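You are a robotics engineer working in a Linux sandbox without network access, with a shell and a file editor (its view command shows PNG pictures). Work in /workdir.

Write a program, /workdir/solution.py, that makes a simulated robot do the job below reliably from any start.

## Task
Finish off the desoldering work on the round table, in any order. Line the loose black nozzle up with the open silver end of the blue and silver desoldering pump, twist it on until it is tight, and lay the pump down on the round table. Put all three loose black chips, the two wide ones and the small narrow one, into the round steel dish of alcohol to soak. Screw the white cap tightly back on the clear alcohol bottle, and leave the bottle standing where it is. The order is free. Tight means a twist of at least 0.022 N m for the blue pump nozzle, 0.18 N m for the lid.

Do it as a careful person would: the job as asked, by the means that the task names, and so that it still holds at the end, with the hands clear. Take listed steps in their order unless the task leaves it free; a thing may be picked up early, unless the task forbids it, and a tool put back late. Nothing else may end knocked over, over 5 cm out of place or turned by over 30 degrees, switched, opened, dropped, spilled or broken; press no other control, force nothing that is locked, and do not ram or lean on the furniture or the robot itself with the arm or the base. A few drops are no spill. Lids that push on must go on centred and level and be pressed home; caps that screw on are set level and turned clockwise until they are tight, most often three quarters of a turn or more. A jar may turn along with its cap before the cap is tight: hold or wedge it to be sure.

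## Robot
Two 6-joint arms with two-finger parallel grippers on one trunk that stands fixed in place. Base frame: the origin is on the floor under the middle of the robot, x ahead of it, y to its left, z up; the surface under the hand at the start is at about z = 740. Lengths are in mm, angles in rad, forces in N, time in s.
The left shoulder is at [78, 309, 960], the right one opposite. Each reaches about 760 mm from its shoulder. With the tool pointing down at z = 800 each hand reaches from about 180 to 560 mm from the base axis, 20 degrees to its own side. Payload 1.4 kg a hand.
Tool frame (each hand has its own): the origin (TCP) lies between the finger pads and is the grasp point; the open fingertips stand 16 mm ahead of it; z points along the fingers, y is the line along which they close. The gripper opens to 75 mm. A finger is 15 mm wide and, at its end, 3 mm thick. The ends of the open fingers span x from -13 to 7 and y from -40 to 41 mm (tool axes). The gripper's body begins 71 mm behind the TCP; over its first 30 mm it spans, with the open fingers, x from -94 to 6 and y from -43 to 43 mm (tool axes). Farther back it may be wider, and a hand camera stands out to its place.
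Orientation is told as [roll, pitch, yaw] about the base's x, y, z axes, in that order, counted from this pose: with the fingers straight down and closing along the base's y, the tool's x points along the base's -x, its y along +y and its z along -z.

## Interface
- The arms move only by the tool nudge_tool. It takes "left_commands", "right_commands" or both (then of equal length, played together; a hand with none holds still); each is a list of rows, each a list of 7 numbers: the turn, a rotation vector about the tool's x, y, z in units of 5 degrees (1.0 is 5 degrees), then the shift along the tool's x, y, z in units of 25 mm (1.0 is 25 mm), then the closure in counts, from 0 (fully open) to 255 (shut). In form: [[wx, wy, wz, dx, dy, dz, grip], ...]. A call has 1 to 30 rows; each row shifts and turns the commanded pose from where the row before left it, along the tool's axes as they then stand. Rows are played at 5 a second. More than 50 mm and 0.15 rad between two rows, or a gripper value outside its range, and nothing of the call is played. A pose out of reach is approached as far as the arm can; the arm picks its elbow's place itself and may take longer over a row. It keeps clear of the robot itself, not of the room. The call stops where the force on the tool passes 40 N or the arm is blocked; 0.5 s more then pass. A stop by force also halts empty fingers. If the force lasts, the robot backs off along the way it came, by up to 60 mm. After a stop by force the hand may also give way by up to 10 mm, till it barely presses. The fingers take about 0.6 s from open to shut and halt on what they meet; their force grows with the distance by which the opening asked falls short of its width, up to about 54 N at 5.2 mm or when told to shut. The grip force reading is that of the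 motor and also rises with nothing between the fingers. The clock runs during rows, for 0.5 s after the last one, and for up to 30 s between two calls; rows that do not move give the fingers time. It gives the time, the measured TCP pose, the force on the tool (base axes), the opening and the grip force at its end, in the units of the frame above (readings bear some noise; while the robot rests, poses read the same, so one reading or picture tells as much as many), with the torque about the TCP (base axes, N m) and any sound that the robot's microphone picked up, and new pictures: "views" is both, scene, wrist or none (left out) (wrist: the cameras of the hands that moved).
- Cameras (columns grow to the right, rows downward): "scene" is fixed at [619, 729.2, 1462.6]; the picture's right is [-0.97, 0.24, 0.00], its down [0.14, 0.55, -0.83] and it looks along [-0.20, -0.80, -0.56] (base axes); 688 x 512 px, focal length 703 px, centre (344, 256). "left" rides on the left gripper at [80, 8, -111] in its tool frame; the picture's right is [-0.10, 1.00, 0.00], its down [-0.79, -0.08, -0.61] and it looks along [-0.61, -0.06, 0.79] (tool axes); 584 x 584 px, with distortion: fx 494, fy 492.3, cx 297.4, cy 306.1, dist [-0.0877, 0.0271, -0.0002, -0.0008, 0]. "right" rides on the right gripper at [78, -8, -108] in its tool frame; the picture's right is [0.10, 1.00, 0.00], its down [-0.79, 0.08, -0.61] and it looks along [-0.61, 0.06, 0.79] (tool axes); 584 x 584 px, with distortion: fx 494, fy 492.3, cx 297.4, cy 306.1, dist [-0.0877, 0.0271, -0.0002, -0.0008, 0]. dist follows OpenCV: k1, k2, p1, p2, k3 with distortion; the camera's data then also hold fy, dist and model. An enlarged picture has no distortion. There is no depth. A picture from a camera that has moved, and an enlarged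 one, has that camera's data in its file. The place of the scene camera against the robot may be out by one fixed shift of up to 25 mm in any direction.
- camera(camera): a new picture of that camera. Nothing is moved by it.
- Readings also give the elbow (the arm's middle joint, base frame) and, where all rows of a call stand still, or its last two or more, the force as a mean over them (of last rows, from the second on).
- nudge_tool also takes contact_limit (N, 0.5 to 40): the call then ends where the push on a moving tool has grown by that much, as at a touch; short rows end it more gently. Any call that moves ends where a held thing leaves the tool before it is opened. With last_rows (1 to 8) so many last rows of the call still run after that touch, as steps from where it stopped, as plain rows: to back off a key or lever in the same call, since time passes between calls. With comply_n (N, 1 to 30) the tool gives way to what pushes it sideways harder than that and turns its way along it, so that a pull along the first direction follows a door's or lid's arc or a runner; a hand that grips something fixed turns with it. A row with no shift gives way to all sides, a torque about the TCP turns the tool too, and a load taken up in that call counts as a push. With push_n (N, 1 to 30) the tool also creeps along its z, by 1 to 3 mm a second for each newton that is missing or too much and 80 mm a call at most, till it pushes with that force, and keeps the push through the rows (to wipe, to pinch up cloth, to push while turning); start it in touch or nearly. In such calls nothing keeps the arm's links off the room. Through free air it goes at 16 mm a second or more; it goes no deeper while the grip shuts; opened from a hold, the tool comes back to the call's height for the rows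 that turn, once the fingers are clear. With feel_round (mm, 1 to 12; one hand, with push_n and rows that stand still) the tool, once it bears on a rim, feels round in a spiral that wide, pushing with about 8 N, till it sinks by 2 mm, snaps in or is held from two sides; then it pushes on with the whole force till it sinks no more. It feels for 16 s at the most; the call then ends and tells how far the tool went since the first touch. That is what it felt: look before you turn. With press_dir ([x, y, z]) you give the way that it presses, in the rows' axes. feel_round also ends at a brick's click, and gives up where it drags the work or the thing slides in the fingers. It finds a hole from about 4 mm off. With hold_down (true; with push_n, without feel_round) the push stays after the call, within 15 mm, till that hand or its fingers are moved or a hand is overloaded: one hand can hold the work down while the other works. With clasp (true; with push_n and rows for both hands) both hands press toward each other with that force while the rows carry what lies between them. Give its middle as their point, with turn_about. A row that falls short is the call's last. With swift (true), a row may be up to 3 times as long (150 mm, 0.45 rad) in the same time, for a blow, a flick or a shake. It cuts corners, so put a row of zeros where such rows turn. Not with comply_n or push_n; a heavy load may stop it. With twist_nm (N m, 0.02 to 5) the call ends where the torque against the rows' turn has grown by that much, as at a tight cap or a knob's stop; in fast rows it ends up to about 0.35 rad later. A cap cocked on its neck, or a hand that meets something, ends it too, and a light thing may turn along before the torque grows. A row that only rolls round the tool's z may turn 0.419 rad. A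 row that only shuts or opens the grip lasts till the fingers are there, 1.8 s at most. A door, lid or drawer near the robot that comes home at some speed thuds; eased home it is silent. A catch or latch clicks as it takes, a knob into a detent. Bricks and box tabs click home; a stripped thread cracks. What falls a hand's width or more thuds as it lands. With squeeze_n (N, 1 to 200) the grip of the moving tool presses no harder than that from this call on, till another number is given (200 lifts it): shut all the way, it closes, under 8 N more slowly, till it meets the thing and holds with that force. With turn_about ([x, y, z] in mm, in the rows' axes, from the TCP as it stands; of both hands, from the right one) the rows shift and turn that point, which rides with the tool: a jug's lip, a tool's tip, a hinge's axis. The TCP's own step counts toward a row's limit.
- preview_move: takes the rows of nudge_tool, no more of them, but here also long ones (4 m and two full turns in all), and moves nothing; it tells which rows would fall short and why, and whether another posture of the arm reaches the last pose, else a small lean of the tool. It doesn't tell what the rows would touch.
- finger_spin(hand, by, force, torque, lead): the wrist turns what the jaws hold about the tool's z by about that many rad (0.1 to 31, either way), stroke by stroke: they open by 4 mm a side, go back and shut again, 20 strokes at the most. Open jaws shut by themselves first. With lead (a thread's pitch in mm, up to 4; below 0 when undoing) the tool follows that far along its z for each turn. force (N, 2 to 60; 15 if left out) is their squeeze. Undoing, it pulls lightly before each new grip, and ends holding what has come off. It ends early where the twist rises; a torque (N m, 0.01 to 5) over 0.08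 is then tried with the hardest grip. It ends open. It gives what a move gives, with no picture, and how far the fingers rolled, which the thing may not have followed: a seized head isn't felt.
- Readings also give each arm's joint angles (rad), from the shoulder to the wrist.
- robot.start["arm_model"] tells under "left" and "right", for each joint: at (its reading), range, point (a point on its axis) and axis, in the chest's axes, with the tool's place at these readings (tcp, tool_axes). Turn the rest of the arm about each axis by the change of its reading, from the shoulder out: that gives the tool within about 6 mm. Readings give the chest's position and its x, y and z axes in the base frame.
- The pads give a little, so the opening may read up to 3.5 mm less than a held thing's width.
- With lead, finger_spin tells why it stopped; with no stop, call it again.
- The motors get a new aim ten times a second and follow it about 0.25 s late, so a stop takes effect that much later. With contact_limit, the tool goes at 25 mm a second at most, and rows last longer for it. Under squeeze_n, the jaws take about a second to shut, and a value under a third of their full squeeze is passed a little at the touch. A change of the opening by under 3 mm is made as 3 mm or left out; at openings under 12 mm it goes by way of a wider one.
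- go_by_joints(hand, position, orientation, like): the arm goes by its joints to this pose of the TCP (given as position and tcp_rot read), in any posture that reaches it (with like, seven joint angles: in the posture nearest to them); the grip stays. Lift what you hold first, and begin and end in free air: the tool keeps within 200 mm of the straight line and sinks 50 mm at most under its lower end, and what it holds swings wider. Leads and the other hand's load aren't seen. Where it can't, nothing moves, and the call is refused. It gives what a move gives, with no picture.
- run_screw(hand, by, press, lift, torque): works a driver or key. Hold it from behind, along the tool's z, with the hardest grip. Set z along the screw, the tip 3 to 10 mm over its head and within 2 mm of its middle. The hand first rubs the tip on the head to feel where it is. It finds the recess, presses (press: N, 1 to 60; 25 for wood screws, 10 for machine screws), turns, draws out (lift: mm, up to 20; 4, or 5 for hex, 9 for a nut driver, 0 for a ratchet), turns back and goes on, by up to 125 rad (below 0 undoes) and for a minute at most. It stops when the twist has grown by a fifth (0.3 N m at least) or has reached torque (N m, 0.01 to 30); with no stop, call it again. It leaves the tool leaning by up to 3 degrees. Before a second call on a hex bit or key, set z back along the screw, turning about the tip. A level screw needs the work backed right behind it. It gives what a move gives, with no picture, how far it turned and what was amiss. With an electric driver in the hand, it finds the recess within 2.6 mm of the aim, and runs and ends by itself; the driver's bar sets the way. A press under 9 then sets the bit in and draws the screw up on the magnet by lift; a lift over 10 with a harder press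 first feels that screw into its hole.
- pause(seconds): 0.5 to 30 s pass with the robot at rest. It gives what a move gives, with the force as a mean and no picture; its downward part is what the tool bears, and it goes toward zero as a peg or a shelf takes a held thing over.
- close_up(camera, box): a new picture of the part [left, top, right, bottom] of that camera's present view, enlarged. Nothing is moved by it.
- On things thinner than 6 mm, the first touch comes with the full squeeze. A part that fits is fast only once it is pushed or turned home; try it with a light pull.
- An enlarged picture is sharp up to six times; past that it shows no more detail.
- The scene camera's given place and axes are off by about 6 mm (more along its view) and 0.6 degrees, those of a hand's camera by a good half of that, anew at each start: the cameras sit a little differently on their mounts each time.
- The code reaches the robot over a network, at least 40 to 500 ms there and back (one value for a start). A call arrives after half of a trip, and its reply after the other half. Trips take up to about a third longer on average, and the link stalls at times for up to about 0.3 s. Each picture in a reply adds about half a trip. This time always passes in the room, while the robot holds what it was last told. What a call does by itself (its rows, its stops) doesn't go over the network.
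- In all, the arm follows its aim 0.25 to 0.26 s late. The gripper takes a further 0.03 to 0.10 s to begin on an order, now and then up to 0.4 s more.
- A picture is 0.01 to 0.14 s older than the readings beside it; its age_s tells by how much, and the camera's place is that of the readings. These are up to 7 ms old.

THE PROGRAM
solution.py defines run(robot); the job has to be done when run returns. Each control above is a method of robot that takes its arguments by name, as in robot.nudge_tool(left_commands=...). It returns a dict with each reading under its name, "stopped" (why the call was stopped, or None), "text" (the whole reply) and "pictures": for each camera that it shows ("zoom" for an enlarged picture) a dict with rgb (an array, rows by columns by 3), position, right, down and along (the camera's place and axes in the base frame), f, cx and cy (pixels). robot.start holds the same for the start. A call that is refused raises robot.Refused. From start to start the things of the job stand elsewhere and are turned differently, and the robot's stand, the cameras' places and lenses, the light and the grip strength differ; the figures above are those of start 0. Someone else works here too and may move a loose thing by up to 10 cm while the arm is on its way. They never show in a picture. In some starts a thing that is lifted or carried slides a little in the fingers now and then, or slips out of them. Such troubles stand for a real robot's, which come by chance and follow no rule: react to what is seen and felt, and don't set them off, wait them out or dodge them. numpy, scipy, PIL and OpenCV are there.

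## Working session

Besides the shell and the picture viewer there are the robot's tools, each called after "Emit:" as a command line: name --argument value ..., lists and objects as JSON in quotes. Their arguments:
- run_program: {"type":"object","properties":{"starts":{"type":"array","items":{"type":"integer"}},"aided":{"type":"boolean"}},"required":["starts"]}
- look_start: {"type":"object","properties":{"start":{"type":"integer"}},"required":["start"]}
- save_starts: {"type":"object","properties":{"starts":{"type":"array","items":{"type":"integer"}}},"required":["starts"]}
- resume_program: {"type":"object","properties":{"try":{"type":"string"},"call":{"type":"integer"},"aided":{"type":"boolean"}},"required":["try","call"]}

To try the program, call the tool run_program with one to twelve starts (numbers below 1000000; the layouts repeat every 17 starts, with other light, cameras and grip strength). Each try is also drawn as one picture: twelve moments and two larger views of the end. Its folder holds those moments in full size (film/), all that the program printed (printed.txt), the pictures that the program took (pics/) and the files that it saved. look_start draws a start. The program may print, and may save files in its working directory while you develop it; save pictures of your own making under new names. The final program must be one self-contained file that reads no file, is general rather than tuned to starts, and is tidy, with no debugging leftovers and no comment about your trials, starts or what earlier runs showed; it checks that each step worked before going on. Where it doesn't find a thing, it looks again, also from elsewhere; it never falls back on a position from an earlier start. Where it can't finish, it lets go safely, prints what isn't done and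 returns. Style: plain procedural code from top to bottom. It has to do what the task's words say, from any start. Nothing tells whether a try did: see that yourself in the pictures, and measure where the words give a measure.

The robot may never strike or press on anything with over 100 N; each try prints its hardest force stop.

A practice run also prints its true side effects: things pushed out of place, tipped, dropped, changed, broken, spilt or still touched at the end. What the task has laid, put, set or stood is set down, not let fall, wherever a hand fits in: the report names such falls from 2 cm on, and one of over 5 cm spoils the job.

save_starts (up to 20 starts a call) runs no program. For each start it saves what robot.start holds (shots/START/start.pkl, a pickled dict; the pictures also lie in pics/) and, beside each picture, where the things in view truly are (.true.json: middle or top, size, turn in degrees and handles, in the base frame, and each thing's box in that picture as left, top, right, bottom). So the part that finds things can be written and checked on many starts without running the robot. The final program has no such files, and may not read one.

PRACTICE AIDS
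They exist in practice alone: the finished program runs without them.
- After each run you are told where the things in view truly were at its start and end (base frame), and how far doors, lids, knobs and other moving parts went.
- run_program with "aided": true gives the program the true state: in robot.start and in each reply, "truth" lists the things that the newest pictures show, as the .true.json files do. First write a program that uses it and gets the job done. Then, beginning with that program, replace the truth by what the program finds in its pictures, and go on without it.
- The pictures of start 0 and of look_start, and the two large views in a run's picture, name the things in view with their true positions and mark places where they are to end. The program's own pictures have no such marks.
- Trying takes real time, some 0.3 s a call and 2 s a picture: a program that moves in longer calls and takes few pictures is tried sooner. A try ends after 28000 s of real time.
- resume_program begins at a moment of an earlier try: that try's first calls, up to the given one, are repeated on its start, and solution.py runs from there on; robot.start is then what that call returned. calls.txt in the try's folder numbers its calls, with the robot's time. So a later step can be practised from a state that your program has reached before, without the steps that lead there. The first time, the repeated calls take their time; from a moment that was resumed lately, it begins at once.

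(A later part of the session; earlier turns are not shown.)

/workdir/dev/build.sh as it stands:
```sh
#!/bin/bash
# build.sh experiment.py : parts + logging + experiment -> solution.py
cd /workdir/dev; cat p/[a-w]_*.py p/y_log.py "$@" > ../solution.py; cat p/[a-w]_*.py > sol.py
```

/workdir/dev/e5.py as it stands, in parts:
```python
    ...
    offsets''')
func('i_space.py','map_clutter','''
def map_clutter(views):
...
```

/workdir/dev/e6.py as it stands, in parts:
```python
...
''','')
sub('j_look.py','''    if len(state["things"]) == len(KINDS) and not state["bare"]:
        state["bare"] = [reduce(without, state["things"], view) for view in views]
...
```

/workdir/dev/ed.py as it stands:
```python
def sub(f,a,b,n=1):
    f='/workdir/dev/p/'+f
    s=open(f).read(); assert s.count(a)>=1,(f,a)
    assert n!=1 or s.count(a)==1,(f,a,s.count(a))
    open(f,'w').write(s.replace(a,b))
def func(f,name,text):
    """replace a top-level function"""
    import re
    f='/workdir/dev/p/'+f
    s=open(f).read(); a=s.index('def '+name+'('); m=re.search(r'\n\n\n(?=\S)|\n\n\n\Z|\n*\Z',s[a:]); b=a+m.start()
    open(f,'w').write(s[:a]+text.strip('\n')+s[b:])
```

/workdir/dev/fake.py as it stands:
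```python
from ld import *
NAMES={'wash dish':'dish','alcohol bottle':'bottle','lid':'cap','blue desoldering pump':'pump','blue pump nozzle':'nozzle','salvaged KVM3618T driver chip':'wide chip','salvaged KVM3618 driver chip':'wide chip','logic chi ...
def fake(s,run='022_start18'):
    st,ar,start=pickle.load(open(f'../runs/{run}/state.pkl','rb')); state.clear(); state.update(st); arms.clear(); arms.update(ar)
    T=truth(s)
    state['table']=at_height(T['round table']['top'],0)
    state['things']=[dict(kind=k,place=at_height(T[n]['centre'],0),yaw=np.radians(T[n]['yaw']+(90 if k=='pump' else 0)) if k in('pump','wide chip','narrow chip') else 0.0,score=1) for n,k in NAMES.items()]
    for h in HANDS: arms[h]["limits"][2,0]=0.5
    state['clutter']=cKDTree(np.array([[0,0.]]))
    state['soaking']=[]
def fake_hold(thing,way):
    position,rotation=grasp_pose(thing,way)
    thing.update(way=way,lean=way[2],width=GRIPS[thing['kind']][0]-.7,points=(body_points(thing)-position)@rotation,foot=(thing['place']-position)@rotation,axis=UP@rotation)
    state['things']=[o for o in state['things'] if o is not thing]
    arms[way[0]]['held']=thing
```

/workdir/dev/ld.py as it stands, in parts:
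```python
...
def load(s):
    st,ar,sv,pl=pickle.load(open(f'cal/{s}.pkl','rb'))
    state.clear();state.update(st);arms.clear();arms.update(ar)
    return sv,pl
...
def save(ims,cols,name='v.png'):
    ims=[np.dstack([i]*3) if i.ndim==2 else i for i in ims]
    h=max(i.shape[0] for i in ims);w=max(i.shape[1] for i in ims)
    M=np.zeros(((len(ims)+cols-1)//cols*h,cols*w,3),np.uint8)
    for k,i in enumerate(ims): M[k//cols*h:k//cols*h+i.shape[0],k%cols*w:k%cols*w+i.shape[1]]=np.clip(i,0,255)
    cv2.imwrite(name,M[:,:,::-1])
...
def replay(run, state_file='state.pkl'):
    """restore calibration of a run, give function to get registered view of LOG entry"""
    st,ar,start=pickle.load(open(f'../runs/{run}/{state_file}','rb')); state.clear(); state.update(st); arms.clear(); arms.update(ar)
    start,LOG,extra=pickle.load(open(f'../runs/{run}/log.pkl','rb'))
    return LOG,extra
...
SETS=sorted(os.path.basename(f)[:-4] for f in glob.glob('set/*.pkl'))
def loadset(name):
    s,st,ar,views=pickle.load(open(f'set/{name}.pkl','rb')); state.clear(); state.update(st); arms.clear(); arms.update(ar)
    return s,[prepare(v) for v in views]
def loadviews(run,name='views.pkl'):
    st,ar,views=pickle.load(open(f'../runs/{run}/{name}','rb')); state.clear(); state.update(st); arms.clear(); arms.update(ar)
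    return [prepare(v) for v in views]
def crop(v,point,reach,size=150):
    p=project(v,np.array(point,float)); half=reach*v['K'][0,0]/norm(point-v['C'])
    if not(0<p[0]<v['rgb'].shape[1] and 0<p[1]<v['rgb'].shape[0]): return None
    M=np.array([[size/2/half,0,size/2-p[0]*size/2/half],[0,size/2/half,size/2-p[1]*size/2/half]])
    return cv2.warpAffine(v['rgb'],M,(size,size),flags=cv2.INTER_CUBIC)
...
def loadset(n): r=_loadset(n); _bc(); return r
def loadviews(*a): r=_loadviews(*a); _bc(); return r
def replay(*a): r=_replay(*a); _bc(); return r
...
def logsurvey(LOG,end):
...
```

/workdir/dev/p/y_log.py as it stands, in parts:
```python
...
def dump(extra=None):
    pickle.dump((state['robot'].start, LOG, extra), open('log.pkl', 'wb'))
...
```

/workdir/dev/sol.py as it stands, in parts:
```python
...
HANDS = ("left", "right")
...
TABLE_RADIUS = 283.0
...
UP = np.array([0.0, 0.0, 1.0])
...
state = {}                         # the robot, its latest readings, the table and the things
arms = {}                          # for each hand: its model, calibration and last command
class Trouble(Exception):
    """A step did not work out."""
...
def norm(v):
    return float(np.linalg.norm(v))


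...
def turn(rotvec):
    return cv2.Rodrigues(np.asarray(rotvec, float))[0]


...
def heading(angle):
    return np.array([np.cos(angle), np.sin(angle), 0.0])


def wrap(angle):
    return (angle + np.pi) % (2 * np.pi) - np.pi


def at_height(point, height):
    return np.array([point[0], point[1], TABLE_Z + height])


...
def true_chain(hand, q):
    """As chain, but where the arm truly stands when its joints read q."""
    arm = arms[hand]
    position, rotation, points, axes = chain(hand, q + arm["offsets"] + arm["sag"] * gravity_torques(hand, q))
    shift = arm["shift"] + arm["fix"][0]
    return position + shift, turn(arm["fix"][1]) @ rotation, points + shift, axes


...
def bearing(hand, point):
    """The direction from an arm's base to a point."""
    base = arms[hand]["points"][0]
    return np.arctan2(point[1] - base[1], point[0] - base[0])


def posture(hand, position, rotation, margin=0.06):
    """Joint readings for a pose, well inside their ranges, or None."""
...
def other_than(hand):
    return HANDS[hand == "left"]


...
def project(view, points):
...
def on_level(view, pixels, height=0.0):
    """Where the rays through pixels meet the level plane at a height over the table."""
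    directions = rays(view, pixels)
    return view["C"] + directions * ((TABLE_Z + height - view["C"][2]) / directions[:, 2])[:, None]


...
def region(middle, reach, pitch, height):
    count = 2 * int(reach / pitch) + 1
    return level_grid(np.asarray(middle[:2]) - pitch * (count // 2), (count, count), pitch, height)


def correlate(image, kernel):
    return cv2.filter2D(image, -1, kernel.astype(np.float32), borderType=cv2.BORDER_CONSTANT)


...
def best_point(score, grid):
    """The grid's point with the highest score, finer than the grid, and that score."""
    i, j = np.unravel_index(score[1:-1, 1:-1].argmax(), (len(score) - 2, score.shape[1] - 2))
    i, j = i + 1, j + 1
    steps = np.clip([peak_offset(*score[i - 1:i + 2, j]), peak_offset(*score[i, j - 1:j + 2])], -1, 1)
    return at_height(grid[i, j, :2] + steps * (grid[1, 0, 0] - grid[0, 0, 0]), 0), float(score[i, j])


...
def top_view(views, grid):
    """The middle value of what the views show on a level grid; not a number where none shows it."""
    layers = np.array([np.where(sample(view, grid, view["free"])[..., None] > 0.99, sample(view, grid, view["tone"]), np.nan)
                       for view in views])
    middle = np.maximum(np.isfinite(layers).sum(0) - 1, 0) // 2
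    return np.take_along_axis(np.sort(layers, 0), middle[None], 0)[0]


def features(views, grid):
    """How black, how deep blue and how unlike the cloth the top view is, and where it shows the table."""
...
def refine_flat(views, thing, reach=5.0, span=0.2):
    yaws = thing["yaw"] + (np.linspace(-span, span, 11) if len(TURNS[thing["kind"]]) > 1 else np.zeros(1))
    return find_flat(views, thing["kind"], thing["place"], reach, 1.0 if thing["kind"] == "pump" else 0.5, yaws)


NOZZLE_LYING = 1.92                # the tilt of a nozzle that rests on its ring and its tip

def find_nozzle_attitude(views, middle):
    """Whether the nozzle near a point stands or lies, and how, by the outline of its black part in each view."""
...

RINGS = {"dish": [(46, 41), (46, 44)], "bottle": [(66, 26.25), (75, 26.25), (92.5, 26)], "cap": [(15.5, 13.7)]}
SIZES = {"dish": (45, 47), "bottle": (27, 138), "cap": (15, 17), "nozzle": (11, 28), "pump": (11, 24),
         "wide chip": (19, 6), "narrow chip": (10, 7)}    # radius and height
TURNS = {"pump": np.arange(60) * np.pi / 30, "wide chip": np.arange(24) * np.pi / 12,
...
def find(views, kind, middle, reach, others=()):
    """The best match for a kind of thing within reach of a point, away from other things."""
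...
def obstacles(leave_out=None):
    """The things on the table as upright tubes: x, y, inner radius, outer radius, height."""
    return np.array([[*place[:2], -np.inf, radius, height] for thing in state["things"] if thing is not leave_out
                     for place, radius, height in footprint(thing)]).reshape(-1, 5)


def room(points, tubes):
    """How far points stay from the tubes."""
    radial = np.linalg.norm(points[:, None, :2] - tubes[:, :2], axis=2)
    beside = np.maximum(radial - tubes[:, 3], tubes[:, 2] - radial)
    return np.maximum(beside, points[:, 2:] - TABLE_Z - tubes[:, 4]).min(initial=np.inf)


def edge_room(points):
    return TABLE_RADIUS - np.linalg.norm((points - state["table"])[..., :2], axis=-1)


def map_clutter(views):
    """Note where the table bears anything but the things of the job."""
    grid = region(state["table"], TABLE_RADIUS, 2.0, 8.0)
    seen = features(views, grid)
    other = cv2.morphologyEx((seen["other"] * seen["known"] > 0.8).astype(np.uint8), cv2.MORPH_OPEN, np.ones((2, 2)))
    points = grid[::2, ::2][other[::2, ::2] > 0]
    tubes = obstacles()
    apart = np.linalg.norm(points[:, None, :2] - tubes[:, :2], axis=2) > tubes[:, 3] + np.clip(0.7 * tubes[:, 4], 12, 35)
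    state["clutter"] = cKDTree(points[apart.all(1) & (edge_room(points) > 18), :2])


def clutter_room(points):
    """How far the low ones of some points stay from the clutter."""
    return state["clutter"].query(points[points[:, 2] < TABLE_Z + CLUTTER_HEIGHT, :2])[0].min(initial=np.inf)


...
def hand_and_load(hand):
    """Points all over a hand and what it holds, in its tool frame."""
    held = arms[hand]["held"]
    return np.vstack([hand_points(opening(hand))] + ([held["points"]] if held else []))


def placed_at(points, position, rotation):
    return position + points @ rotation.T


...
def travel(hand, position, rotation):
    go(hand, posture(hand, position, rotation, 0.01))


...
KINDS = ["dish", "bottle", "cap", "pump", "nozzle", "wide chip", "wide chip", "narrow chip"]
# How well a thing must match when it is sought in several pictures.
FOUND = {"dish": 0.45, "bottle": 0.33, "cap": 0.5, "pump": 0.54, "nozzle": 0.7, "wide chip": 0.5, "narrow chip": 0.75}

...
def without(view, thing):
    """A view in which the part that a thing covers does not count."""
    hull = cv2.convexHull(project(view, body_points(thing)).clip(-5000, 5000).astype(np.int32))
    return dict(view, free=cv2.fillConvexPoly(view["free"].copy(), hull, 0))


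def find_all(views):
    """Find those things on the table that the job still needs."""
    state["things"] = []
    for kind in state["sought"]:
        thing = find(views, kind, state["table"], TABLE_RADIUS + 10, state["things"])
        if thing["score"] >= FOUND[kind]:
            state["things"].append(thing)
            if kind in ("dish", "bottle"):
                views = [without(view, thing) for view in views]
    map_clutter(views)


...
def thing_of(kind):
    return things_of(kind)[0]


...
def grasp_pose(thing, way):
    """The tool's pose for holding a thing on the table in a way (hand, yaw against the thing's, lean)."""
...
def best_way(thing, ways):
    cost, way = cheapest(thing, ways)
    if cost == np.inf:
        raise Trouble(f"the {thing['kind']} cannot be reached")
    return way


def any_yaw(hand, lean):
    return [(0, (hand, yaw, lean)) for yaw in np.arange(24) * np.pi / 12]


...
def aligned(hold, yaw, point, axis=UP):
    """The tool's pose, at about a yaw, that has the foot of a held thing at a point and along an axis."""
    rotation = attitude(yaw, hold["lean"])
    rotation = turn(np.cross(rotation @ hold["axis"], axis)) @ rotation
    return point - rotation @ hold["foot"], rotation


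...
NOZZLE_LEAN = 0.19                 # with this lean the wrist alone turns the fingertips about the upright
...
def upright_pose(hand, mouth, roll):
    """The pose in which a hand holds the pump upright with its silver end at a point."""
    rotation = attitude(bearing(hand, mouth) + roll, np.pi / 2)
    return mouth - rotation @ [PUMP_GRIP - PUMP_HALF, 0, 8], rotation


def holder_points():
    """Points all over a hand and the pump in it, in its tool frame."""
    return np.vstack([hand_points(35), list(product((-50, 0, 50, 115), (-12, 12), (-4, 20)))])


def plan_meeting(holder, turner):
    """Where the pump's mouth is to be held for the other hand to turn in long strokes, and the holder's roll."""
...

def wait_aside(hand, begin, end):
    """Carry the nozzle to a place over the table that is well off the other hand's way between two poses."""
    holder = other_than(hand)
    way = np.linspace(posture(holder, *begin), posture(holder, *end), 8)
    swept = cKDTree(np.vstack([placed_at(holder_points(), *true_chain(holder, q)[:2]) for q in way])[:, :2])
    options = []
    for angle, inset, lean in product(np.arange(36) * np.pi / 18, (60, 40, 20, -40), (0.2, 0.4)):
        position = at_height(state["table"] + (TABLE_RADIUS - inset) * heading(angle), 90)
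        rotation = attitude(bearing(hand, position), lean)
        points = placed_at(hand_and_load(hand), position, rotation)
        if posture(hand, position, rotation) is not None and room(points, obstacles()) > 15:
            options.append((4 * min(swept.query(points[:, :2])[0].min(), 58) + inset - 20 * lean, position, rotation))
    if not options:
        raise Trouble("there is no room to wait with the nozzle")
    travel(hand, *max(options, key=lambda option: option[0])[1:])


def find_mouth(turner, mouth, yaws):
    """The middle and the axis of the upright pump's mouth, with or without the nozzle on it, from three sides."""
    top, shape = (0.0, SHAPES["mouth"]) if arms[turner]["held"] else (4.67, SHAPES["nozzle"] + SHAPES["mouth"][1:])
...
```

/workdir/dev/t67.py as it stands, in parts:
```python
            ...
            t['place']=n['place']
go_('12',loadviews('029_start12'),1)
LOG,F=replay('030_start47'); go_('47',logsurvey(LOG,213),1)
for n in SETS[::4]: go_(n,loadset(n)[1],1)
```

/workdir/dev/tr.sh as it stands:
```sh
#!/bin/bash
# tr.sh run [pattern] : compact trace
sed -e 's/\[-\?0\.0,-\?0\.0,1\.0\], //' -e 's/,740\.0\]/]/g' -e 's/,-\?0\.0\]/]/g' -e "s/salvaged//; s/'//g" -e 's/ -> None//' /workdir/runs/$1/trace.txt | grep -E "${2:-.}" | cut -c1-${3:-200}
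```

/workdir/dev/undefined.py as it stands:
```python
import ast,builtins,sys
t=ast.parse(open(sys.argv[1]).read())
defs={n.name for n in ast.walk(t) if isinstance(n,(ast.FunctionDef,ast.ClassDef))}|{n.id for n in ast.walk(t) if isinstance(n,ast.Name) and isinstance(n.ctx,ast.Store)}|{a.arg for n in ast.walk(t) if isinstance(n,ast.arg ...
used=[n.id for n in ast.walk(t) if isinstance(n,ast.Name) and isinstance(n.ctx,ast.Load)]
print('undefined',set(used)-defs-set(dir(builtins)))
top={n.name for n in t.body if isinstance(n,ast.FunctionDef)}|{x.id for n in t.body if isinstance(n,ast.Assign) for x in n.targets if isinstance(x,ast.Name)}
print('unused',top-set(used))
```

```bash
cd /workdir/dev && cat > t69.py <<'EOF'
from ld import *
def go_(name,views):
    state['things']=[]
    for kind in ["dish", "bottle","cap", "pump"]:
        t=find(views,kind,state['table'],293,state['things']); state['things'].append(t)
        if kind in('dish','bottle'): views=[without(v,t) for v in views]
    o=[]
    for k in range(5):
        t=find(views,'nozzle',state['table'],293,state['things']); state['things'].append(t)
        n=find_nozzle_attitude(views,t['place'])
        o.append(f"{t['place'][:2].round().astype(int)} {t['score']:.2f} -> {'L' if n['tilt'] else 'U'}{n['score']:.2f}")
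    print(name,' | '.join(o),flush=True)
if sys.argv[1]=='0':
    go_('12',loadviews('029_start12'))
    LOG,F=replay('030_start47'); go_('47',logsurvey(LOG,213))
for n in SETS[int(sys.argv[1])::4]: go_(n,loadset(n)[1])
EOF
(python3 t69.py 0 > o0.txt & python3 t69.py 1 > o1.txt; wait; cat o0.txt o1.txt)
```

```text
12 [ 436 -108] 0.56 -> L0.59 | [ 461 -247] 0.53 -> U0.37 | [ 464 -158] 0.52 -> U0.44 | [ 459 -234] 0.51 -> U0.37 | [ 604 -219] 0.43 -> U0.28
47 [ 608 -152] 0.63 -> L0.69 | [ 488 -127] 0.59 -> U0.39 | [503  33] 0.55 -> U0.42 | [ 708 -168] 0.45 -> U0.23 | [ 622 -122] 0.42 -> U0.30
021_start17 [ 342 -127] 0.93 -> U0.72 | [ 380 -185] 0.55 -> U0.49 | [ 384 -171] 0.55 -> U0.49 | [ 470 -270] 0.54 -> U0.40 | [433 -58] 0.46 -> L0.37
022_start25 [ 408 -116] 0.95 -> U0.74 | [ 539 -230] 0.57 -> L0.43 | [ 583 -280] 0.51 -> U0.40 | [ 503 -118] 0.51 -> L0.37 | [ 627 -215] 0.40 -> L0.22
024_start20 [326 -53] 0.93 -> U0.71 | [ 481 -194] 0.56 -> L0.42 | [ 401 -107] 0.55 -> U0.43 | [ 475 -182] 0.52 -> L0.42 | [405 -97] 0.52 -> U0.43
024_start30 [361 -15] 0.95 -> U0.72 | [ 488 -126] 0.61 -> U0.39 | [503  33] 0.56 -> U0.44 | [503 -86] 0.44 -> U0.34 | [ 623 -121] 0.39 -> U0.30
025_start35 [377 -80] 0.95 -> U0.75 | [441 -70] 0.56 -> U0.42 | [ 642 -180] 0.46 -> U0.31 | [ 559 -246] 0.45 -> U0.41 | [ 525 -208] 0.43 -> L0.36
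028_start110 [ 409 -114] 0.90 -> U0.74 | [ 540 -228] 0.57 -> L0.44 | [ 585 -278] 0.55 -> U0.40 | [ 504 -117] 0.49 -> L0.34 | [ 535 -218] 0.55 -> U0.43
028_start127 [ 409 -114] 0.90 -> U0.74 | [ 540 -230] 0.57 -> L0.43 | [ 585 -278] 0.57 -> U0.39 | [ 536 -217] 0.52 -> L0.43 | [ 504 -116] 0.50 -> L0.36
029_start9 [326 -52] 0.95 -> U0.74 | [384 -34] 0.63 -> U0.47 | [ 371 -103] 0.55 -> L0.43 | [ 373 -114] 0.55 -> L0.43 | [ 545 -161] 0.45 -> L0.25
030_start46 [ 338 -118] 0.94 -> U0.76 | [ 435 -195] 0.55 -> L0.43 | [ 390 -136] 0.54 -> L0.40 | [ 462 -246] 0.53 -> U0.37 | [ 425 -187] 0.55 -> U0.43
030_start52 [377 -81] 0.95 -> U0.76 | [440 -72] 0.59 -> U0.43 | [ 550 -255] 0.53 -> U0.39 | [ 641 -183] 0.43 -> U0.28 | [ 524 -211] 0.41 -> L0.33
021_start25 [ 408 -116] 0.95 -> U0.74 | [ 539 -232] 0.55 -> L0.41 | [ 583 -279] 0.52 -> U0.40 | [ 504 -117] 0.52 -> L0.36 | [ 535 -220] 0.50 -> L0.41
022_start30 [360 -15] 0.96 -> U0.72 | [ 488 -125] 0.61 -> U0.39 | [503  33] 0.55 -> U0.44 | [503 -86] 0.43 -> U0.34 | [ 624 -121] 0.38 -> U0.30
024_start21 [ 322 -121] 0.96 -> U0.75 | [ 480 -258] 0.52 -> L0.40 | [ 387 -206] 0.52 -> U0.43 | [419 -88] 0.46 -> U0.39 | [ 581 -228] 0.46 -> L0.27
025_start28 [366 -78] 0.95 -> U0.75 | [412 -42] 0.65 -> U0.46 | [ 398 -124] 0.49 -> U0.40 | [333 -45] 0.46 -> U0.38 | [ 763 -181] 0.45 -> L0.23
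025_start38 [ 321 -120] 0.96 -> U0.73 | [ 388 -207] 0.56 -> U0.44 | [ 483 -260] 0.53 -> L0.43 | [ 582 -227] 0.48 -> U0.33 | [419 -87] 0.45 -> U0.36
028_start113 [368 -82] 0.95 -> U0.73 | [414 -47] 0.59 -> U0.42 | [335 -50] 0.54 -> U0.40 | [ 398 -129] 0.48 -> U0.39 | [ 409 -123] 0.47 -> U0.40
029_start12 [ 338 -118] 0.88 -> U0.75 | [ 425 -188] 0.62 -> U0.44 | [ 389 -137] 0.53 -> L0.42 | [ 461 -248] 0.53 -> U0.38 | [ 434 -196] 0.57 -> U0.44
030_start36 [291 -78] 0.96 -> U0.72 | [358 -76] 0.58 -> U0.44 | [ 708 -153] 0.52 -> U0.24 | [ 407 -197] 0.53 -> L0.39 | [519 289] 0.46 -> U0.23
030_start47 [361 -15] 0.96 -> U0.73 | [ 490 -124] 0.56 -> U0.43 | [503  33] 0.54 -> U0.42 | [ 767 -118] 0.45 -> U0.22 | [ 483 -133] 0.53 -> U0.43
030_start55 [ 320 -121] 0.91 -> U0.73 | [ 484 -262] 0.57 -> L0.43 | [ 385 -204] 0.55 -> U0.42 | [418 -87] 0.46 -> U0.40 | [ 714 -232] 0.47 -> U0.21
```

```bash
cd /workdir/dev && cat > t70.py <<'EOF'
from ld import *
ims=[]
def go_(views,p):
    n=0
    for v in views:
        c=crop(dict(v,rgb=np.clip(v['tone']*150,0,255).astype(np.uint8)),at_height(p,7),30,130)
        if c is not None and n<8: ims.append(c); n+=1
    ims.extend([np.zeros((130,130,3),np.uint8)]*(8-n))
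go_(loadviews('029_start12'),(436,-108))
LOG,F=replay('030_start47'); go_(logsurvey(LOG,213),(608,-152))
save(ims,8)
EOF
python3 t70.py
```

```text
(no output)
```

View /workdir/dev/v.png

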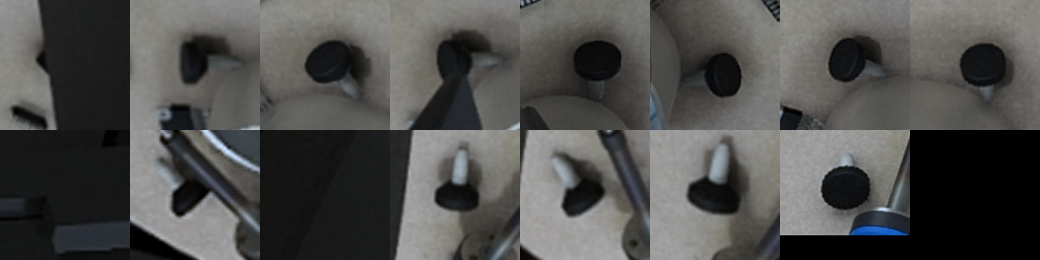

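```bash
cd /workdir/dev && cat mkset.py; cat > t71.py <<'EOF'
from ld import *
import pickle
# cache found things + clutter per layout
seen={}
for n in SETS[::-1]:
    s=int(n.split('start')[1])%17
    seen.setdefault(s,n)
print(sorted(seen))
for s in sorted(seen)[int(sys.argv[1])::2]:
    _,views=loadset(seen[s]); state['sought']=list(KINDS); find_all(views)
    pickle.dump(({k:v for k,v in state.items() if k not in('map','robot')},dict(arms)),open(f'lay/{s}.pkl','wb'))
    print(s,len(state['things']),flush=True)
EOF
mkdir -p lay; (python3 t71.py 0 > o0.txt & python3 t71.py 1 > o1.txt; wait; cat o0.txt o1.txt)
```

```text
from ld import *
os.makedirs('set',exist_ok=True)
for d in sorted(glob.glob('../runs/02[1-9]_*')+glob.glob('../runs/0[3-9]*')):
    run=os.path.basename(d); s=int(run.split('start')[1])
    if os.path.exists(f'set/{run}.pkl') or not os.path.exists(d+'/state.pkl') or not os.path.exists(d+'/log.pkl'): continue
    LOG,F=replay(run); P=[p for p in pictures(LOG) if p[0]<30 and p[2]]
    sc=[p for p in P if p[2]=='scene']
    if len(sc)<3: continue
    hv=[p for p in P if p[2]!='scene'][:10]
    views=[logview(LOG,i,'scene') for i,_,_ in sc[1:3]]
    for i,_,h in hv:
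        v=logview(LOG,i,h)
        if v['width']>70:
            r=register(v)
            if r: views.append(r)
    pickle.dump((s,{k:v for k,v in state.items() if k not in('robot','readings')},dict(arms),views),open(f'set/{run}.pkl','wb')); print(run,len(views))
[0, 1, 2, 3, 4, 5, 6, 7, 8, 9, 10, 11, 12, 13, 14, 15, 16]
0 8
2 8
4 8
6 8
8 8
10 8
12 8
14 8
16 8
[0, 1, 2, 3, 4, 5, 6, 7, 8, 9, 10, 11, 12, 13, 14, 15, 16]
1 8
3 8
5 8
7 8
9 8
11 8
13 8
15 8
```

```bash
cd /workdir/dev && cat > e1.py <<'EOF'
from ed import *
s=open('p/g_find.py').read()
a=s.index('NOZZLE_LYING = 1.92'); b=s.index('RINGS = {"dish"')
s=s[:a]+s[b:]
s=s.replace('''"nozzle": (11, 28), "pump": (11, 24),
         "wide chip": (19, 6), "narrow chip": (10, 7)}    # radius and height''','''"nozzle": (11, 28), "pump": (11, 24),
         "wide chip": (19, 6), "narrow chip": (10, 7), "fallen cap": (15, 17), "fallen nozzle": (14, 21)}    # radius and height''')
s=s.rstrip('\n')+'''


# The outline of the nozzle's black part round the middle of its ring, and the ways in which the
# nozzle can rest: on its foot or on its ring and its tip.  Each is (kind, tilt, the ring's height, yaw).
NOZZLE_BLACK = np.array([radius * heading(angle) + along * UP for radius, along in ((9.9, -2.3), (9.9, 2.3), (3.2, 8.2))
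                         for angle in np.arange(16) * np.pi / 8])
NOZZLE_RESTS = [("nozzle", 0.0, 2.3, 0.0)] + [("fallen nozzle", 1.92, 10.1, yaw) for yaw in np.arange(48) * np.pi / 24]


def fit_nozzle(views, middle, rests=NOZZLE_RESTS):
    """How and where the nozzle rests near a point, by the outline of its black part in each view."""
    pitch, level = 0.7, 7.0
    grid = region(middle, 36, pitch, level)
    near = np.linalg.norm(grid[..., :2] - middle[:2], axis=2) < 14
    parts = [(view, features([view], grid)) for view in views]
    parts = [(view, seen) for view, seen in parts if seen["known"].mean() > 0.3]
    found = []
    for kind, tilt, height, yaw in rests:
        points = at_height(middle, height) + NOZZLE_BLACK @ (turn(yaw * UP) @ turn([0, tilt, 0])).T
        score, shown = np.zeros(grid.shape[:2]), 0.5
        for view, seen in parts:
            corners = (on_level(view, project(view, points), level) - middle)[:, 1::-1] / pitch + 40
            inside = cv2.fillConvexPoly(np.zeros((81, 81), np.uint8), cv2.convexHull(corners.round().astype(np.int32)), 1)
            outside = cv2.dilate(inside, np.ones((9, 9))) - inside
            kernel = inside / inside.sum() - outside / outside.sum()
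            score += correlate((seen["black"] ** 2 - 0.5) * seen["known"], kernel)
            shown += correlate(seen["known"], np.abs(kernel) / 2)
        place, match = best_point(score / shown * near, grid)
        found.append(dict(kind=kind, place=place, yaw=yaw, score=match))
    return max(found, key=lambda thing: thing["score"])


def find_on_table(views, kind, others):
    """The best match for a kind of thing anywhere on the table.  The cap and the nozzle may have fallen over."""
    found = []
    for _ in range(4 if kind == "nozzle" else 1):
        found.append(find(views, kind, state["table"], TABLE_RADIUS + 10, others + found))
    if kind == "nozzle":
        return max((fit_nozzle(views, patch["place"]) for patch in found), key=lambda thing: thing["score"])
    if kind == "cap" and np.median(top_view(views, region(found[0]["place"], 3.5, 1.0, 15.5))) < 0.8:
        return dict(found[0], kind="fallen cap")    # its shaded inside shows
    return found[0]


'''
open('p/g_find.py','w').write(s)
sub('j_look.py','''FOUND = {"dish": 0.45, "bottle": 0.33, "cap": 0.5, "pump": 0.54, "nozzle": 0.7, "wide chip": 0.5, "narrow chip": 0.75}''',
'''FOUND = {"dish": 0.45, "bottle": 0.33, "cap": 0.5, "pump": 0.54, "nozzle": 0.57, "wide chip": 0.5, "narrow chip": 0.6,
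         "fallen cap": 0.5, "fallen nozzle": 0.51}''')
sub('j_look.py','''        thing = find(views, kind, state["table"], TABLE_RADIUS + 10, state["things"])
        if thing["score"] >= FOUND[kind]:''','''        thing = find_on_table(views, kind, state["things"])
        if thing["score"] >= FOUND[thing["kind"]]:''')
EOF
python3 e1.py; ./build.sh; python3 undefined.py sol.py; cat > t72.py <<'EOF'
from ld import *
import sol
def go_(name,views):
    state['sought']=list(KINDS); t0=time.time(); find_all(views); dt=time.time()-t0
    o=[]
    for t in state['things']:
        x=f"{t['kind']} {t['score']:.2f}"
        if t['kind']=='nozzle':
            f=refine_flat(views,t); x+=f" d={(t['place']-f['place'])[:2].round(1)}"
        if 'cap' in t['kind']: x+=f" tone={np.median(top_view(views, region(t['place'], 3.5, 1.0, 15.5))):.2f}"
        if 'fallen' in t['kind']: x+=f" {t['place'][:2].round()} {np.degrees(t['yaw']):.0f}"
        o.append(x)
    print(name,len(o),' | '.join(o[2:]),f'{dt:.0f}s',flush=True)
if sys.argv[1]=='0':
    for n in (2,5,9,12): go_(n,loadviews(f'029_start{n}'))
    LOG,F=replay('030_start47'); go_('47',logsurvey(LOG,213))
for n in SETS[int(sys.argv[1])::3]: go_(n,loadset(n)[1])
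EOF
(python3 t72.py 0 > o0.txt 2>&1 & python3 t72.py 1 > o1.txt 2>&1; wait; cat o0.txt o1.txt)
```

```text
undefined set()
unused set()
2 8 cap 0.71 tone=1.20 | pump 0.68 | nozzle 0.73 d=[1.5 0.6] | wide chip 0.86 | wide chip 0.69 | narrow chip 0.92 13s
Traceback (most recent call last):
  File "/workdir/dev/t72.py", line 15, in <module>
    for n in (2,5,9,12): go_(n,loadviews(f'029_start{n}'))
                               ~~~~~~~~~^^^^^^^^^^^^^^^^^
  File "/workdir/dev/ld.py", line 62, in loadviews
    def loadviews(*a): r=_loadviews(*a); _bc(); return r
                         ~~~~~~~~~~^^^^
  File "/workdir/dev/ld.py", line 52, in loadviews
    st,ar,views=pickle.load(open(f'../runs/{run}/{name}','rb')); state.clear(); state.update(st); arms.clear(); arms.update(ar)
                            ~~~~^^^^^^^^^^^^^^^^^^^^^^^^^^^^^^
FileNotFoundError: [Errno 2] No such file or directory: '../runs/029_start5/views.pkl'
021_start25 8 cap 0.87 tone=1.22 | pump 0.70 | nozzle 0.74 d=[ 0.7 -1.1] | wide chip 0.80 | wide chip 0.75 | narrow chip 0.92 14s
022_start25 8 cap 0.87 tone=1.22 | pump 0.70 | nozzle 0.74 d=[ 0.7 -1.1] | wide chip 0.84 | wide chip 0.74 | narrow chip 0.92 13s
024_start19 8 cap 0.84 tone=1.21 | pump 0.71 | nozzle 0.72 d=[-0.1  1. ] | wide chip 0.88 | wide chip 0.79 | narrow chip 0.95 13s
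024_start25 8 cap 0.87 tone=1.22 | pump 0.70 | nozzle 0.74 d=[ 0.8 -1.2] | wide chip 0.81 | wide chip 0.75 | narrow chip 0.92 13s
025_start28 8 cap 0.87 tone=1.23 | pump 0.72 | nozzle 0.75 d=[ 0.6 -0.9] | wide chip 0.85 | wide chip 0.79 | narrow chip 0.94 14s
025_start35 8 cap 0.85 tone=1.27 | pump 0.73 | nozzle 0.75 d=[ 0.5 -1.2] | wide chip 0.82 | wide chip 0.62 | narrow chip 0.96 14s
028_start108 8 cap 0.83 tone=1.16 | pump 0.69 | nozzle 0.74 d=[-0.1  0.8] | wide chip 0.88 | wide chip 0.81 | narrow chip 0.93 14s
028_start118 8 cap 0.84 tone=1.18 | pump 0.68 | nozzle 0.74 d=[ 0.3 -0.2] | wide chip 0.92 | wide chip 0.81 | narrow chip 0.85 14s
029_start12 8 cap 0.83 tone=1.22 | pump 0.73 | nozzle 0.75 d=[ 0.5 -1.3] | wide chip 0.86 | wide chip 0.82 | narrow chip 0.93 14s
029_start9 8 cap 0.87 tone=1.27 | pump 0.74 | nozzle 0.74 d=[ 0.6 -0.7] | wide chip 0.89 | wide chip 0.85 | narrow chip 0.92 15s
030_start44 8 cap 0.88 tone=1.23 | pump 0.71 | nozzle 0.73 d=[ 0.6 -1.2] | wide chip 0.88 | wide chip 0.87 | narrow chip 0.90 14s
030_start48 8 cap 0.85 tone=1.27 | pump 0.75 | nozzle 0.73 d=[ 0.5 -1. ] | wide chip 0.88 | wide chip 0.85 | narrow chip 0.93 13s
030_start55 8 cap 0.88 tone=1.20 | pump 0.71 | nozzle 0.73 d=[ 0.6 -0.1] | wide chip 0.82 | wide chip 0.69 | narrow chip 0.88 14s
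```

```bash
cd /workdir/dev && sed -i 's/for n in (2,5,9,12)/for n in (9,12)/; s/^for n in SETS.*$//' t72.py && python3 t72.py 0; cat ../runs/029_start9/printed.txt ../runs/029_start12/printed.txt ../runs/029_start2/printed.txt | cut -c1-400
```

```text
9 8 fallen cap 0.71 tone=0.51 [491. 180.] 0 | pump 0.75 | nozzle 0.72 d=[ 1.2 -0.7] | wide chip 0.82 | wide chip 0.74 | narrow chip 0.80 14s
12 8 fallen cap 0.62 tone=0.43 [581.  75.] 0 | pump 0.73 | fallen nozzle 0.59 [ 431. -105.] 30 | wide chip 0.81 | wide chip 0.70 | narrow chip 0.68 13s
47 7 pump 0.73 | fallen nozzle 0.69 [ 606. -151.] 202 | wide chip 0.92 | wide chip 0.89 | narrow chip 0.81 13s
wide chip [('ver chip', [421.0, -58.0, 742.0], 122.0, 180), ('ver chip', [375.0, -106.0, 742.0], -79.0, 0), ('gic chip', [448.0, -23.0, 743.0], 6.0, 0)]
narrow chip [('ver chip', [421.0, -58.0, 742.0], 122.0, 180), ('ver chip', [375.0, -106.0, 742.0], -79.0, 0), ('gic chip', [477.0, -24.0, 743.0], 60.0, 180)]
nozzle [('p nozzle', [405.0, -123.0, 753.0], -48.0, 0)]
cap [('lid', [495.0, 186.0, 748.0], -125.0, 180)]
[('dish', '[510.5,-68.8,740.0]', 0.0, 0.68), ('bottle', '[418.4,186.9,740.0]', 0.0, 0.48), ('cap', '[491.2,180.5,740.0]', 0.0, 0.71), ('pump', '[380.2,53.8,740.0]', 0.63, 0.75), ('nozzle', '[397.4,-126.2,740.0]', 0.0, 0.94), ('wide chip', '[417.3,-61.5,740.0]', 5.28, 0.82), ('wide chip', '[372.0,-109.7,740.0]', 4.89, 0.74), ('narrow chip', '[471.5,-29.2,740.0]', 1.05, 0.8)]
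wide chip [('ver chip', [461.0, -153.0, 742.0], -44.0, 180), ('ver chip', [452.0, -245.0, 742.0], -88.0, 0), ('gic chip', [385.0, -139.0, 743.0], 55.0, 0)]
narrow chip [('ver chip', [461.0, -153.0, 742.0], -44.0, 180), ('ver chip', [452.0, -245.0, 742.0], -88.0, 0), ('gic chip', [408.0, -145.0, 744.0], 130.0, 90)]
nozzle [('p nozzle', [434.0, -102.0, 747.0], -60.0, 110)]
cap [('lid', [576.0, 74.0, 749.0], -168.0, 179)]
[('dish', '[495.1,-99.8,740.0]', 0.0, 0.68), ('bottle', '[477.5,158.2,740.0]', 0.0, 0.5), ('cap', '[580.8,74.6,740.0]', 0.0, 0.62), ('pump', '[389.9,-14.2,740.0]', 0.67, 0.73), ('wide chip', '[460.9,-243.2,740.0]', 4.75, 0.81), ('wide chip', '[464.4,-153.7,740.0]', 2.4, 0.7)]
wide chip [('ver chip', [395.0, -98.0, 742.0], 28.0, 180), ('ver chip', [408.0, -202.0, 742.0], -112.0, 0), ('gic chip', [383.0, -3.0, 743.0], -127.0, 0)]
narrow chip [('ver chip', [395.0, -98.0, 742.0], 28.0, 180), ('ver chip', [408.0, -202.0, 742.0], -112.0, 0), ('gic chip', [458.0, -46.0, 744.0], -124.0, 90)]
nozzle [('p nozzle', [405.0, -136.0, 753.0], -48.0, 0)]
cap [('lid', [501.0, 161.0, 748.0], -96.0, 1)]
[('dish', '[475.2,-87.1,740.0]', 0.0, 0.73), ('bottle', '[389.0,203.6,740.0]', 0.0, 0.53), ('cap', '[489.1,172.8,740.0]', 0.0, 0.71), ('pump', '[339.2,31.2,740.0]', 0.63, 0.68), ('nozzle', '[398.6,-126.2,740.0]', 0.0, 0.84), ('wide chip', '[408.2,-192.7,740.0]', 4.37, 0.86), ('wide chip', '[390.5,-91.3,740.0]', 3.67, 0.69), ('narrow chip', '[449.2,-33.9,740.0]', 0.97, 0.92)]
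```

```bash
cd /workdir/dev && ./tr.sh 030_start47 'narrow|RAISED|wait_aside|nozzle' 220 | head -60; grep -h refine_flat ../runs/0{25,28,30}_*/trace.txt | sed 's/.*-> //' | awk -F, '{print}' | grep -E 'chip' | sed -E 's/\[?\(?(wide|narrow) chip, \[[^]]*\], [-0-9.]+, ([-0-9.]+)\)?\]? d=\[([-0-9.]+),([-0-9.]+).*/\1 \2 \3 \4/' | awk '{printf "%s %.2f %.1f\n",$1,$2,sqrt($3*$3+$4*$4)}' | sort -k1,1 -k2,2n | awk '{printf "%s:%s/%s ", substr($1,1,1),$2,$3}'
```

```text
[27 54.1] find -> (nozzle, [360.9,-15.0], 0.0, 0.96) 
[27 54.1] find -> (narrow chip, [503.7,-88.0], 2.4, 0.8) 
[140 229.7] best_way (nozzle, [360.9,-15.0], 0.0, 0.96) ... -> [right, 0.79, 0.19] 
[153 248.7] pick_up (nozzle, [360.8,-14.8], 0.0, 0.96) [right, 0.79, 0.19] w=19.1 foot=[3.3,-0.0,18.9]
[155 255.4] wait_aside [602.8,-151.9,832.2]
[213 384.4] find -> (nozzle, [608.4,-151.7], 0.0, 0.63) 
[213 384.4] find -> (narrow chip, [503.9,-87.6], 2.36, 0.81) 
[260 469.4] pick_up RAISED Trouble(the fingers missed the wide chip)
[288 527.5] find -> (nozzle, [608.5,-151.9], 0.0, 0.64) 
[288 527.5] find -> (narrow chip, [503.9,-87.6], 2.36, 0.81) 
[288 527.5] best_way (narrow chip, [503.9,-87.6], 2.36, 0.81) ... -> [right, -1.57, 0.7] 
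[291 547.7] refine_flat -> (narrow chip, [498.0,-92.9], 2.4, 0.65) d=[-5.9,-5.3] dyaw=0.04
[291 547.7] pick_up RAISED Trouble(the narrow chip is not where it was)
[317 604.4] find -> (nozzle, [608.5,-151.8], 0.0, 0.64) 
[317 604.4] find -> (narrow chip, [503.9,-87.7], 2.36, 0.79) 
[389 772.2] find -> (nozzle, [608.5,-151.9], 0.0, 0.64) 
[389 772.2] find -> (narrow chip, [503.8,-87.6], 2.36, 0.82) 
[425 839.0] best_way (narrow chip, [503.8,-87.6], 2.36, 0.82) ... -> [right, -1.57, 0.7] 
[428 846.7] refine_flat -> (narrow chip, [498.2,-93.1], 2.36, 0.65) d=[-5.7,-5.4] dyaw=0.00
[428 846.7] pick_up RAISED Trouble(the narrow chip is not where it was)
[454 903.5] find -> (nozzle, [608.1,-151.3], 0.0, 0.62) 
[454 903.5] find -> (narrow chip, [503.8,-87.7], 2.4, 0.82) 
[530 1067.0] find -> (nozzle, [608.4,-151.8], 0.0, 0.64) 
[530 1067.0] find -> (narrow chip, [503.9,-87.7], 2.36, 0.82) 
[530 1067.0] best_way (narrow chip, [503.9,-87.7], 2.36, 0.82) ... -> [right, -1.57, 0.7] 
[533 1084.3] refine_flat -> (narrow chip, [498.0,-92.8], 2.36, 0.66) d=[-5.9,-5.1] dyaw=0.00
[533 1084.3] pick_up RAISED Trouble(the narrow chip is not where it was)
[559 1138.1] find -> (nozzle, [608.5,-151.9], 0.0, 0.64) 
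[559 1138.1] find -> (narrow chip, [503.8,-87.6], 2.36, 0.78) 
[634 1290.8] find -> (nozzle, [608.1,-151.7], 0.0, 0.64) 
[634 1290.8] find -> (narrow chip, [503.8,-87.8], 2.4, 0.81) 
[634 1290.8] best_way (narrow chip, [503.8,-87.8], 2.4, 0.81) ... -> [right, -1.57, 0.7] 
[637 1304.0] refine_flat -> (narrow chip, [498.2,-93.1], 2.36, 0.65) d=[-5.6,-5.3] dyaw=-0.04
[637 1304.0] pick_up RAISED Trouble(the narrow chip is not where it was)
[663 1358.0] find -> (nozzle, [608.1,-151.3], 0.0, 0.63) 
[663 1358.0] find -> (narrow chip, [503.9,-87.6], 2.36, 0.82) 
[738 1514.0] find -> (nozzle, [608.6,-151.8], 0.0, 0.64) 
[738 1514.0] find -> (narrow chip, [503.9,-87.6], 2.36, 0.82) 
[738 1514.0] best_way (narrow chip, [503.9,-87.6], 2.36, 0.82) ... -> [right, -1.57, 0.7] 
[741 1527.0] refine_flat -> (narrow chip, [497.9,-93.1], 2.4, 0.67) d=[-6.0,-5.5] dyaw=0.04
[741 1527.0] pick_up RAISED Trouble(the narrow chip is not where it was)
[767 1581.6] find -> (nozzle, [608.4,-151.7], 0.0, 0.64) 
[767 1581.6] find -> (narrow chip, [503.8,-87.8], 2.4, 0.8) 
[845 1741.4] find -> (nozzle, [608.5,-151.8], 0.0, 0.63) 
[845 1741.4] find -> (narrow chip, [503.9,-87.7], 2.36, 0.82) 
[845 1741.4] best_way (narrow chip, [503.9,-87.7], 2.36, 0.82) ... -> [right, -1.57, 0.7] 
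[848 1755.0] refine_flat -> (narrow chip, [497.9,-93.0], 2.36, 0.67) d=[-5.9,-5.2] dyaw=0.00
[848 1755.0] pick_up RAISED Trouble(the narrow chip is not where it was)
n:0.65/7.7 n:0.65/7.9 n:0.65/7.9 n:0.66/7.8 n:0.67/7.9 n:0.67/8.1 n:0.71/1.2 n:0.86/1.1 n:0.86/1.7 n:0.87/0.9 n:0.87/1.0 n:0.88/0.5 n:0.88/0.6 n:0.88/0.8 n:0.88/1.0 n:0.88/1.3 n:0.89/0.7 n:0.89/1.0 n:0.89/1.9 n:0.90/0.3 n:0.91/0.3 n:0.91/0.6 n:0.91/0.8 n:0.92/0.3 n:0.92/0.3 n:0.95/0.2 n:0.95/0.3 w:0.48/0.2 w:0.50/0.3 w:0.54/0.9 w:0.59/0.1 w:0.66/0.2 w:0.67/0.2 w:0.67/0.9 w:0.68/0.1 w:0.69/0.1 w:0.69/0.4 w:0.70/0.4 w:0.71/0.2 w:0.71/0.6 w:0.71/0.7 w:0.72/0.2 w:0.73/0.1 w:0.74/0.4 w:0.74/1.0 w:0.75/0.3 w:0.75/0.3 w:0.75/0.4 w:0.75/0.4 w:0.75/0.5 w:0.76/0.4 w:0.76/0.5 w:0.77/0.2 w:0.77/0.3 w:0.78/0.4 w:0.78/0.5 w:0.78/0.7 w:0.79/0.1 w:0.79/0.4 w:0.79/0.4 w:0.79/0.4 w:0.79/0.5 w:0.80/0.4 w:0.81/0.1 w:0.82/0.0 w:0.83/0.2 w:0.83/0.3 w:0.83/0.5 w:0.84/0.6 w:0.85/0.4 w:0.85/0.4 w:0.85/0.6 w:0.86/0.3 w:0.89/0.5 
```

```bash
cd /workdir/dev && cat > e2.py <<'EOF'
from ed import *
func('n_nozzle.py','wait_aside','''
def wait_aside(hand, begin, end):
    """Carry the nozzle level to a place over free table that is well off the other hand's way between two poses."""
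    holder = other_than(hand)
    way = np.linspace(posture(holder, *begin), posture(holder, *end), 8)
    swept = cKDTree(np.vstack([placed_at(holder_points(), *true_chain(holder, q)[:2]) for q in way])[:, :2])
    options = []
    for place, roll in product(table_places(0), (0.0, -0.8, 0.8, -1.5, 1.5)):
        position, rotation = aligned(arms[hand]["held"], bearing(hand, place) + roll, at_height(place, 55))
        points = placed_at(hand_and_load(hand), position, rotation)
        apart = swept.query(points[:, :2])[0].min()
        if apart > 30 and room(points, obstacles()) > 15:
            free = min(room(place[None], obstacles()), clutter_room(place[None]), edge_room(place) - 20, 50)
            options.append((4 * max(58 - apart, 0) - free + 5 * abs(roll), position, rotation))
    for _, position, rotation in sorted(options, key=lambda option: option[0]):
        if posture(hand, position, rotation) is not None:
            return travel(hand, position, rotation)
    raise Trouble("there is no room to wait with the nozzle")
''')
sub('i_space.py','''def map_clutter(views):''','''def table_places(margin):
    """Places all over the table, at least margin from its edge."""
    places = region(state["table"], TABLE_RADIUS, 25.0, 0.0).reshape(-1, 3).astype(float)
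    return places[edge_room(places) > margin]


def map_clutter(views):''')
EOF
python3 e2.py; ./build.sh; cat > lay.py <<'EOF'
from fake import *
import sol
def lay(s):
    st,ar=pickle.load(open(f'lay/{s}.pkl','rb')); state.clear(); state.update(st); arms.clear(); arms.update(ar)
    state['readings']={h+'_grip_width':20 for h in HANDS}; state['soaking']=[]; state['failed']=[]
EOF
cat > t73.py <<'EOF'
from lay import *
for s in range(int(sys.argv[1]),17,2):
    lay(s); t0=time.time()
    pump=thing_of('pump')
    way = best_way(pump, [(20 * abs(skew), (hand, np.pi + skew, 0.0)) for hand in HANDS for skew in (0, -0.12, 0.12, -0.24, 0.24)])
    holder, turner = way[0], other_than(way[0])
    mouth, roll = plan_meeting(holder, turner); upright = upright_pose(holder, mouth, roll)
    n=thing_of('nozzle'); fake_hold(n,best_way(n,any_yaw(turner,NOZZLE_LEAN)))
    got=[]; sol.travel=lambda h,p,R: got.append((p,R))
    t0=time.time(); wait_aside(turner,grasp_pose(pump,way),upright); dt=time.time()-t0
    p,R=got[0]; f=at_height(p+R@n['foot'],0)
    w = np.linspace(posture(holder, *grasp_pose(pump,way)), posture(holder, *upright), 8)
    swept = cKDTree(np.vstack([placed_at(holder_points(), *true_chain(holder, q)[:2]) for q in w])[:, :2])
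    print(s,holder,'wait',p.round(),'roll %.1f'%wrap(np.arctan2(-R[0,1],R[1,1])-bearing(turner,p)),'apart %.0f'%swept.query(placed_at(hand_and_load(turner),p,R)[:,:2])[0].min(),'things %.0f clutter %.0f edge %.0f'%(room(f[None],obstacles()),clutter_room(f[None]),edge_room(f)),'%.1fs'%dt,flush=True)
EOF
(python3 t73.py 0 > o0.txt 2>&1 & python3 t73.py 1 > o1.txt 2>&1; wait; cat o0.txt o1.txt)
```

```text
0 left wait [ 563. -173.  814.] roll 0.8 apart 80 things 44 clutter 54 edge 156 2.9s
2 left wait [ 510. -216.  814.] roll 0.8 apart 66 things 87 clutter 31 edge 57 2.6s
4 left wait [ 542. -163.  814.] roll 0.8 apart 87 things 49 clutter 54 edge 156 2.6s
6 left wait [530. -92. 814.] roll 0.8 apart 58 things 55 clutter 51 edge 158 2.6s
8 left wait [ 554. -255.  814.] roll 0.8 apart 58 things 12 clutter 73 edge 53 3.7s
10 left wait [ 546. -194.  814.] roll 0.8 apart 67 things 35 clutter 94 edge 28 4.5s
12 left wait [ 533. -184.  814.] roll 0.8 apart 61 things 48 clutter 42 edge 133 2.7s
14 left wait [ 510. -225.  814.] roll 0.8 apart 61 things 52 clutter 31 edge 57 2.8s
16 left wait [ 570. -225.  814.] roll 0.8 apart 64 things 23 clutter 34 edge 81 3.3s
1 left wait [ 572. -220.  814.] roll 0.8 apart 97 things 23 clutter 36 edge 58 3.4s
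3 left wait [ 546. -194.  814.] roll 0.0 apart 60 things 52 clutter 31 edge 57 2.7s
5 left wait [525. -96. 814.] roll 0.8 apart 55 things 55 clutter 50 edge 158 2.7s
7 left wait [ 564. -219.  814.] roll 0.8 apart 94 things 33 clutter 45 edge 58 2.8s
9 left wait [ 525. -194.  814.] roll 0.8 apart 59 things 80 clutter 32 edge 58 2.9s
11 left wait [ 538. -198.  814.] roll 0.8 apart 60 things 84 clutter 43 edge 81 3.0s
13 left wait [ 537. -158.  814.] roll 0.8 apart 62 things 35 clutter 36 edge 57 2.9s
15 left wait [ 563. -235.  814.] roll 0.8 apart 64 things 32 clutter 39 edge 81 3.1s
```

```bash
cd /workdir/dev && cat > t74.py <<'EOF'
from lay import *
lay(0)
hand='right'; base=arms[hand]['points'][0]
t=dict(kind='cap',place=None,yaw=0)
for roll in (0,0.5,1.0,1.5,2.0):
    o=[]
    for r in range(200,561,30):
        t['place']=at_height(base+r*heading(0.4),0); t['yaw']=0.4+roll
        ok=[l for l in np.arange(-0.6,0.86,0.05) if posture(hand,*grasp_pose(t,(hand,0,l))) is not None]
        o.append(f"{r}:{min(ok):.2f}..{max(ok):.2f}" if ok else f'{r}:-')
    print(roll,' '.join(o))
for s in range(17):
    lay(s); print(s,state['table'][:2].round(),[round(norm((state['table']-arms[h]['points'][0])[:2])-283) for h in HANDS],end='; ')
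EOF
python3 t74.py
```

```text
0 200:-0.60..0.50 230:-0.60..0.60 260:-0.60..0.70 290:-0.60..0.85 320:-0.55..0.85 350:-0.45..0.85 380:-0.35..0.85 410:-0.25..0.85 440:-0.15..0.85 470:-0.05..0.85 500:0.10..0.85 530:0.20..0.85 560:0.35..0.85
0.5 200:-0.60..0.55 230:-0.60..0.70 260:-0.60..0.85 290:-0.60..0.85 320:-0.60..0.85 350:-0.50..0.85 380:-0.40..0.85 410:-0.30..0.85 440:-0.20..0.85 470:-0.05..0.85 500:0.05..0.85 530:0.20..0.85 560:0.35..0.85
1.0 200:-0.60..0.85 230:-0.60..0.85 260:-0.60..0.85 290:-0.60..0.85 320:-0.60..0.85 350:-0.60..0.85 380:-0.60..0.85 410:-0.50..0.85 440:-0.40..0.85 470:-0.20..0.85 500:0.00..0.85 530:0.20..0.85 560:0.45..0.85
1.5 200:-0.60..0.75 230:-0.60..0.80 260:-0.60..0.85 290:-0.60..0.85 320:-0.60..0.85 350:-0.60..0.85 380:-0.60..0.85 410:-0.60..0.85 440:-0.60..0.85 470:-0.60..0.85 500:-0.40..0.85 530:- 560:-
2.0 200:-0.60..0.25 230:-0.60..0.25 260:-0.60..0.25 290:-0.60..0.25 320:-0.60..0.25 350:-0.60..0.30 380:-0.60..0.30 410:-0.60..0.30 440:-0.60..0.30 470:-0.60..0.30 500:-0.60..0.30 530:-0.60..0.15 560:-0.60..-0.20
0 [539. -47.] [309, 258]; 1 [572.   5.] [308, 313]; 2 [485.  10.] [231, 243]; 3 [522.  31.] [252, 286]; 4 [518. -38.] [286, 245]; 5 [526.  30.] [255, 288]; 6 [531.  34.] [258, 294]; 7 [565.   7.] [301, 308]; 8 [604. -29.] [353, 325]; 9 [526.  32.] [254, 289]; 10 [596.  57.] [306, 361]; 11 [564.   3.] [302, 304]; 12 [533. -33.] [296, 260]; 13 [563.  68.] [270, 340]; 14 [486.   1.] [237, 239]; 15 [589. -34.] [342, 309]; 16 [596. -24.] [343, 319]; 
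```

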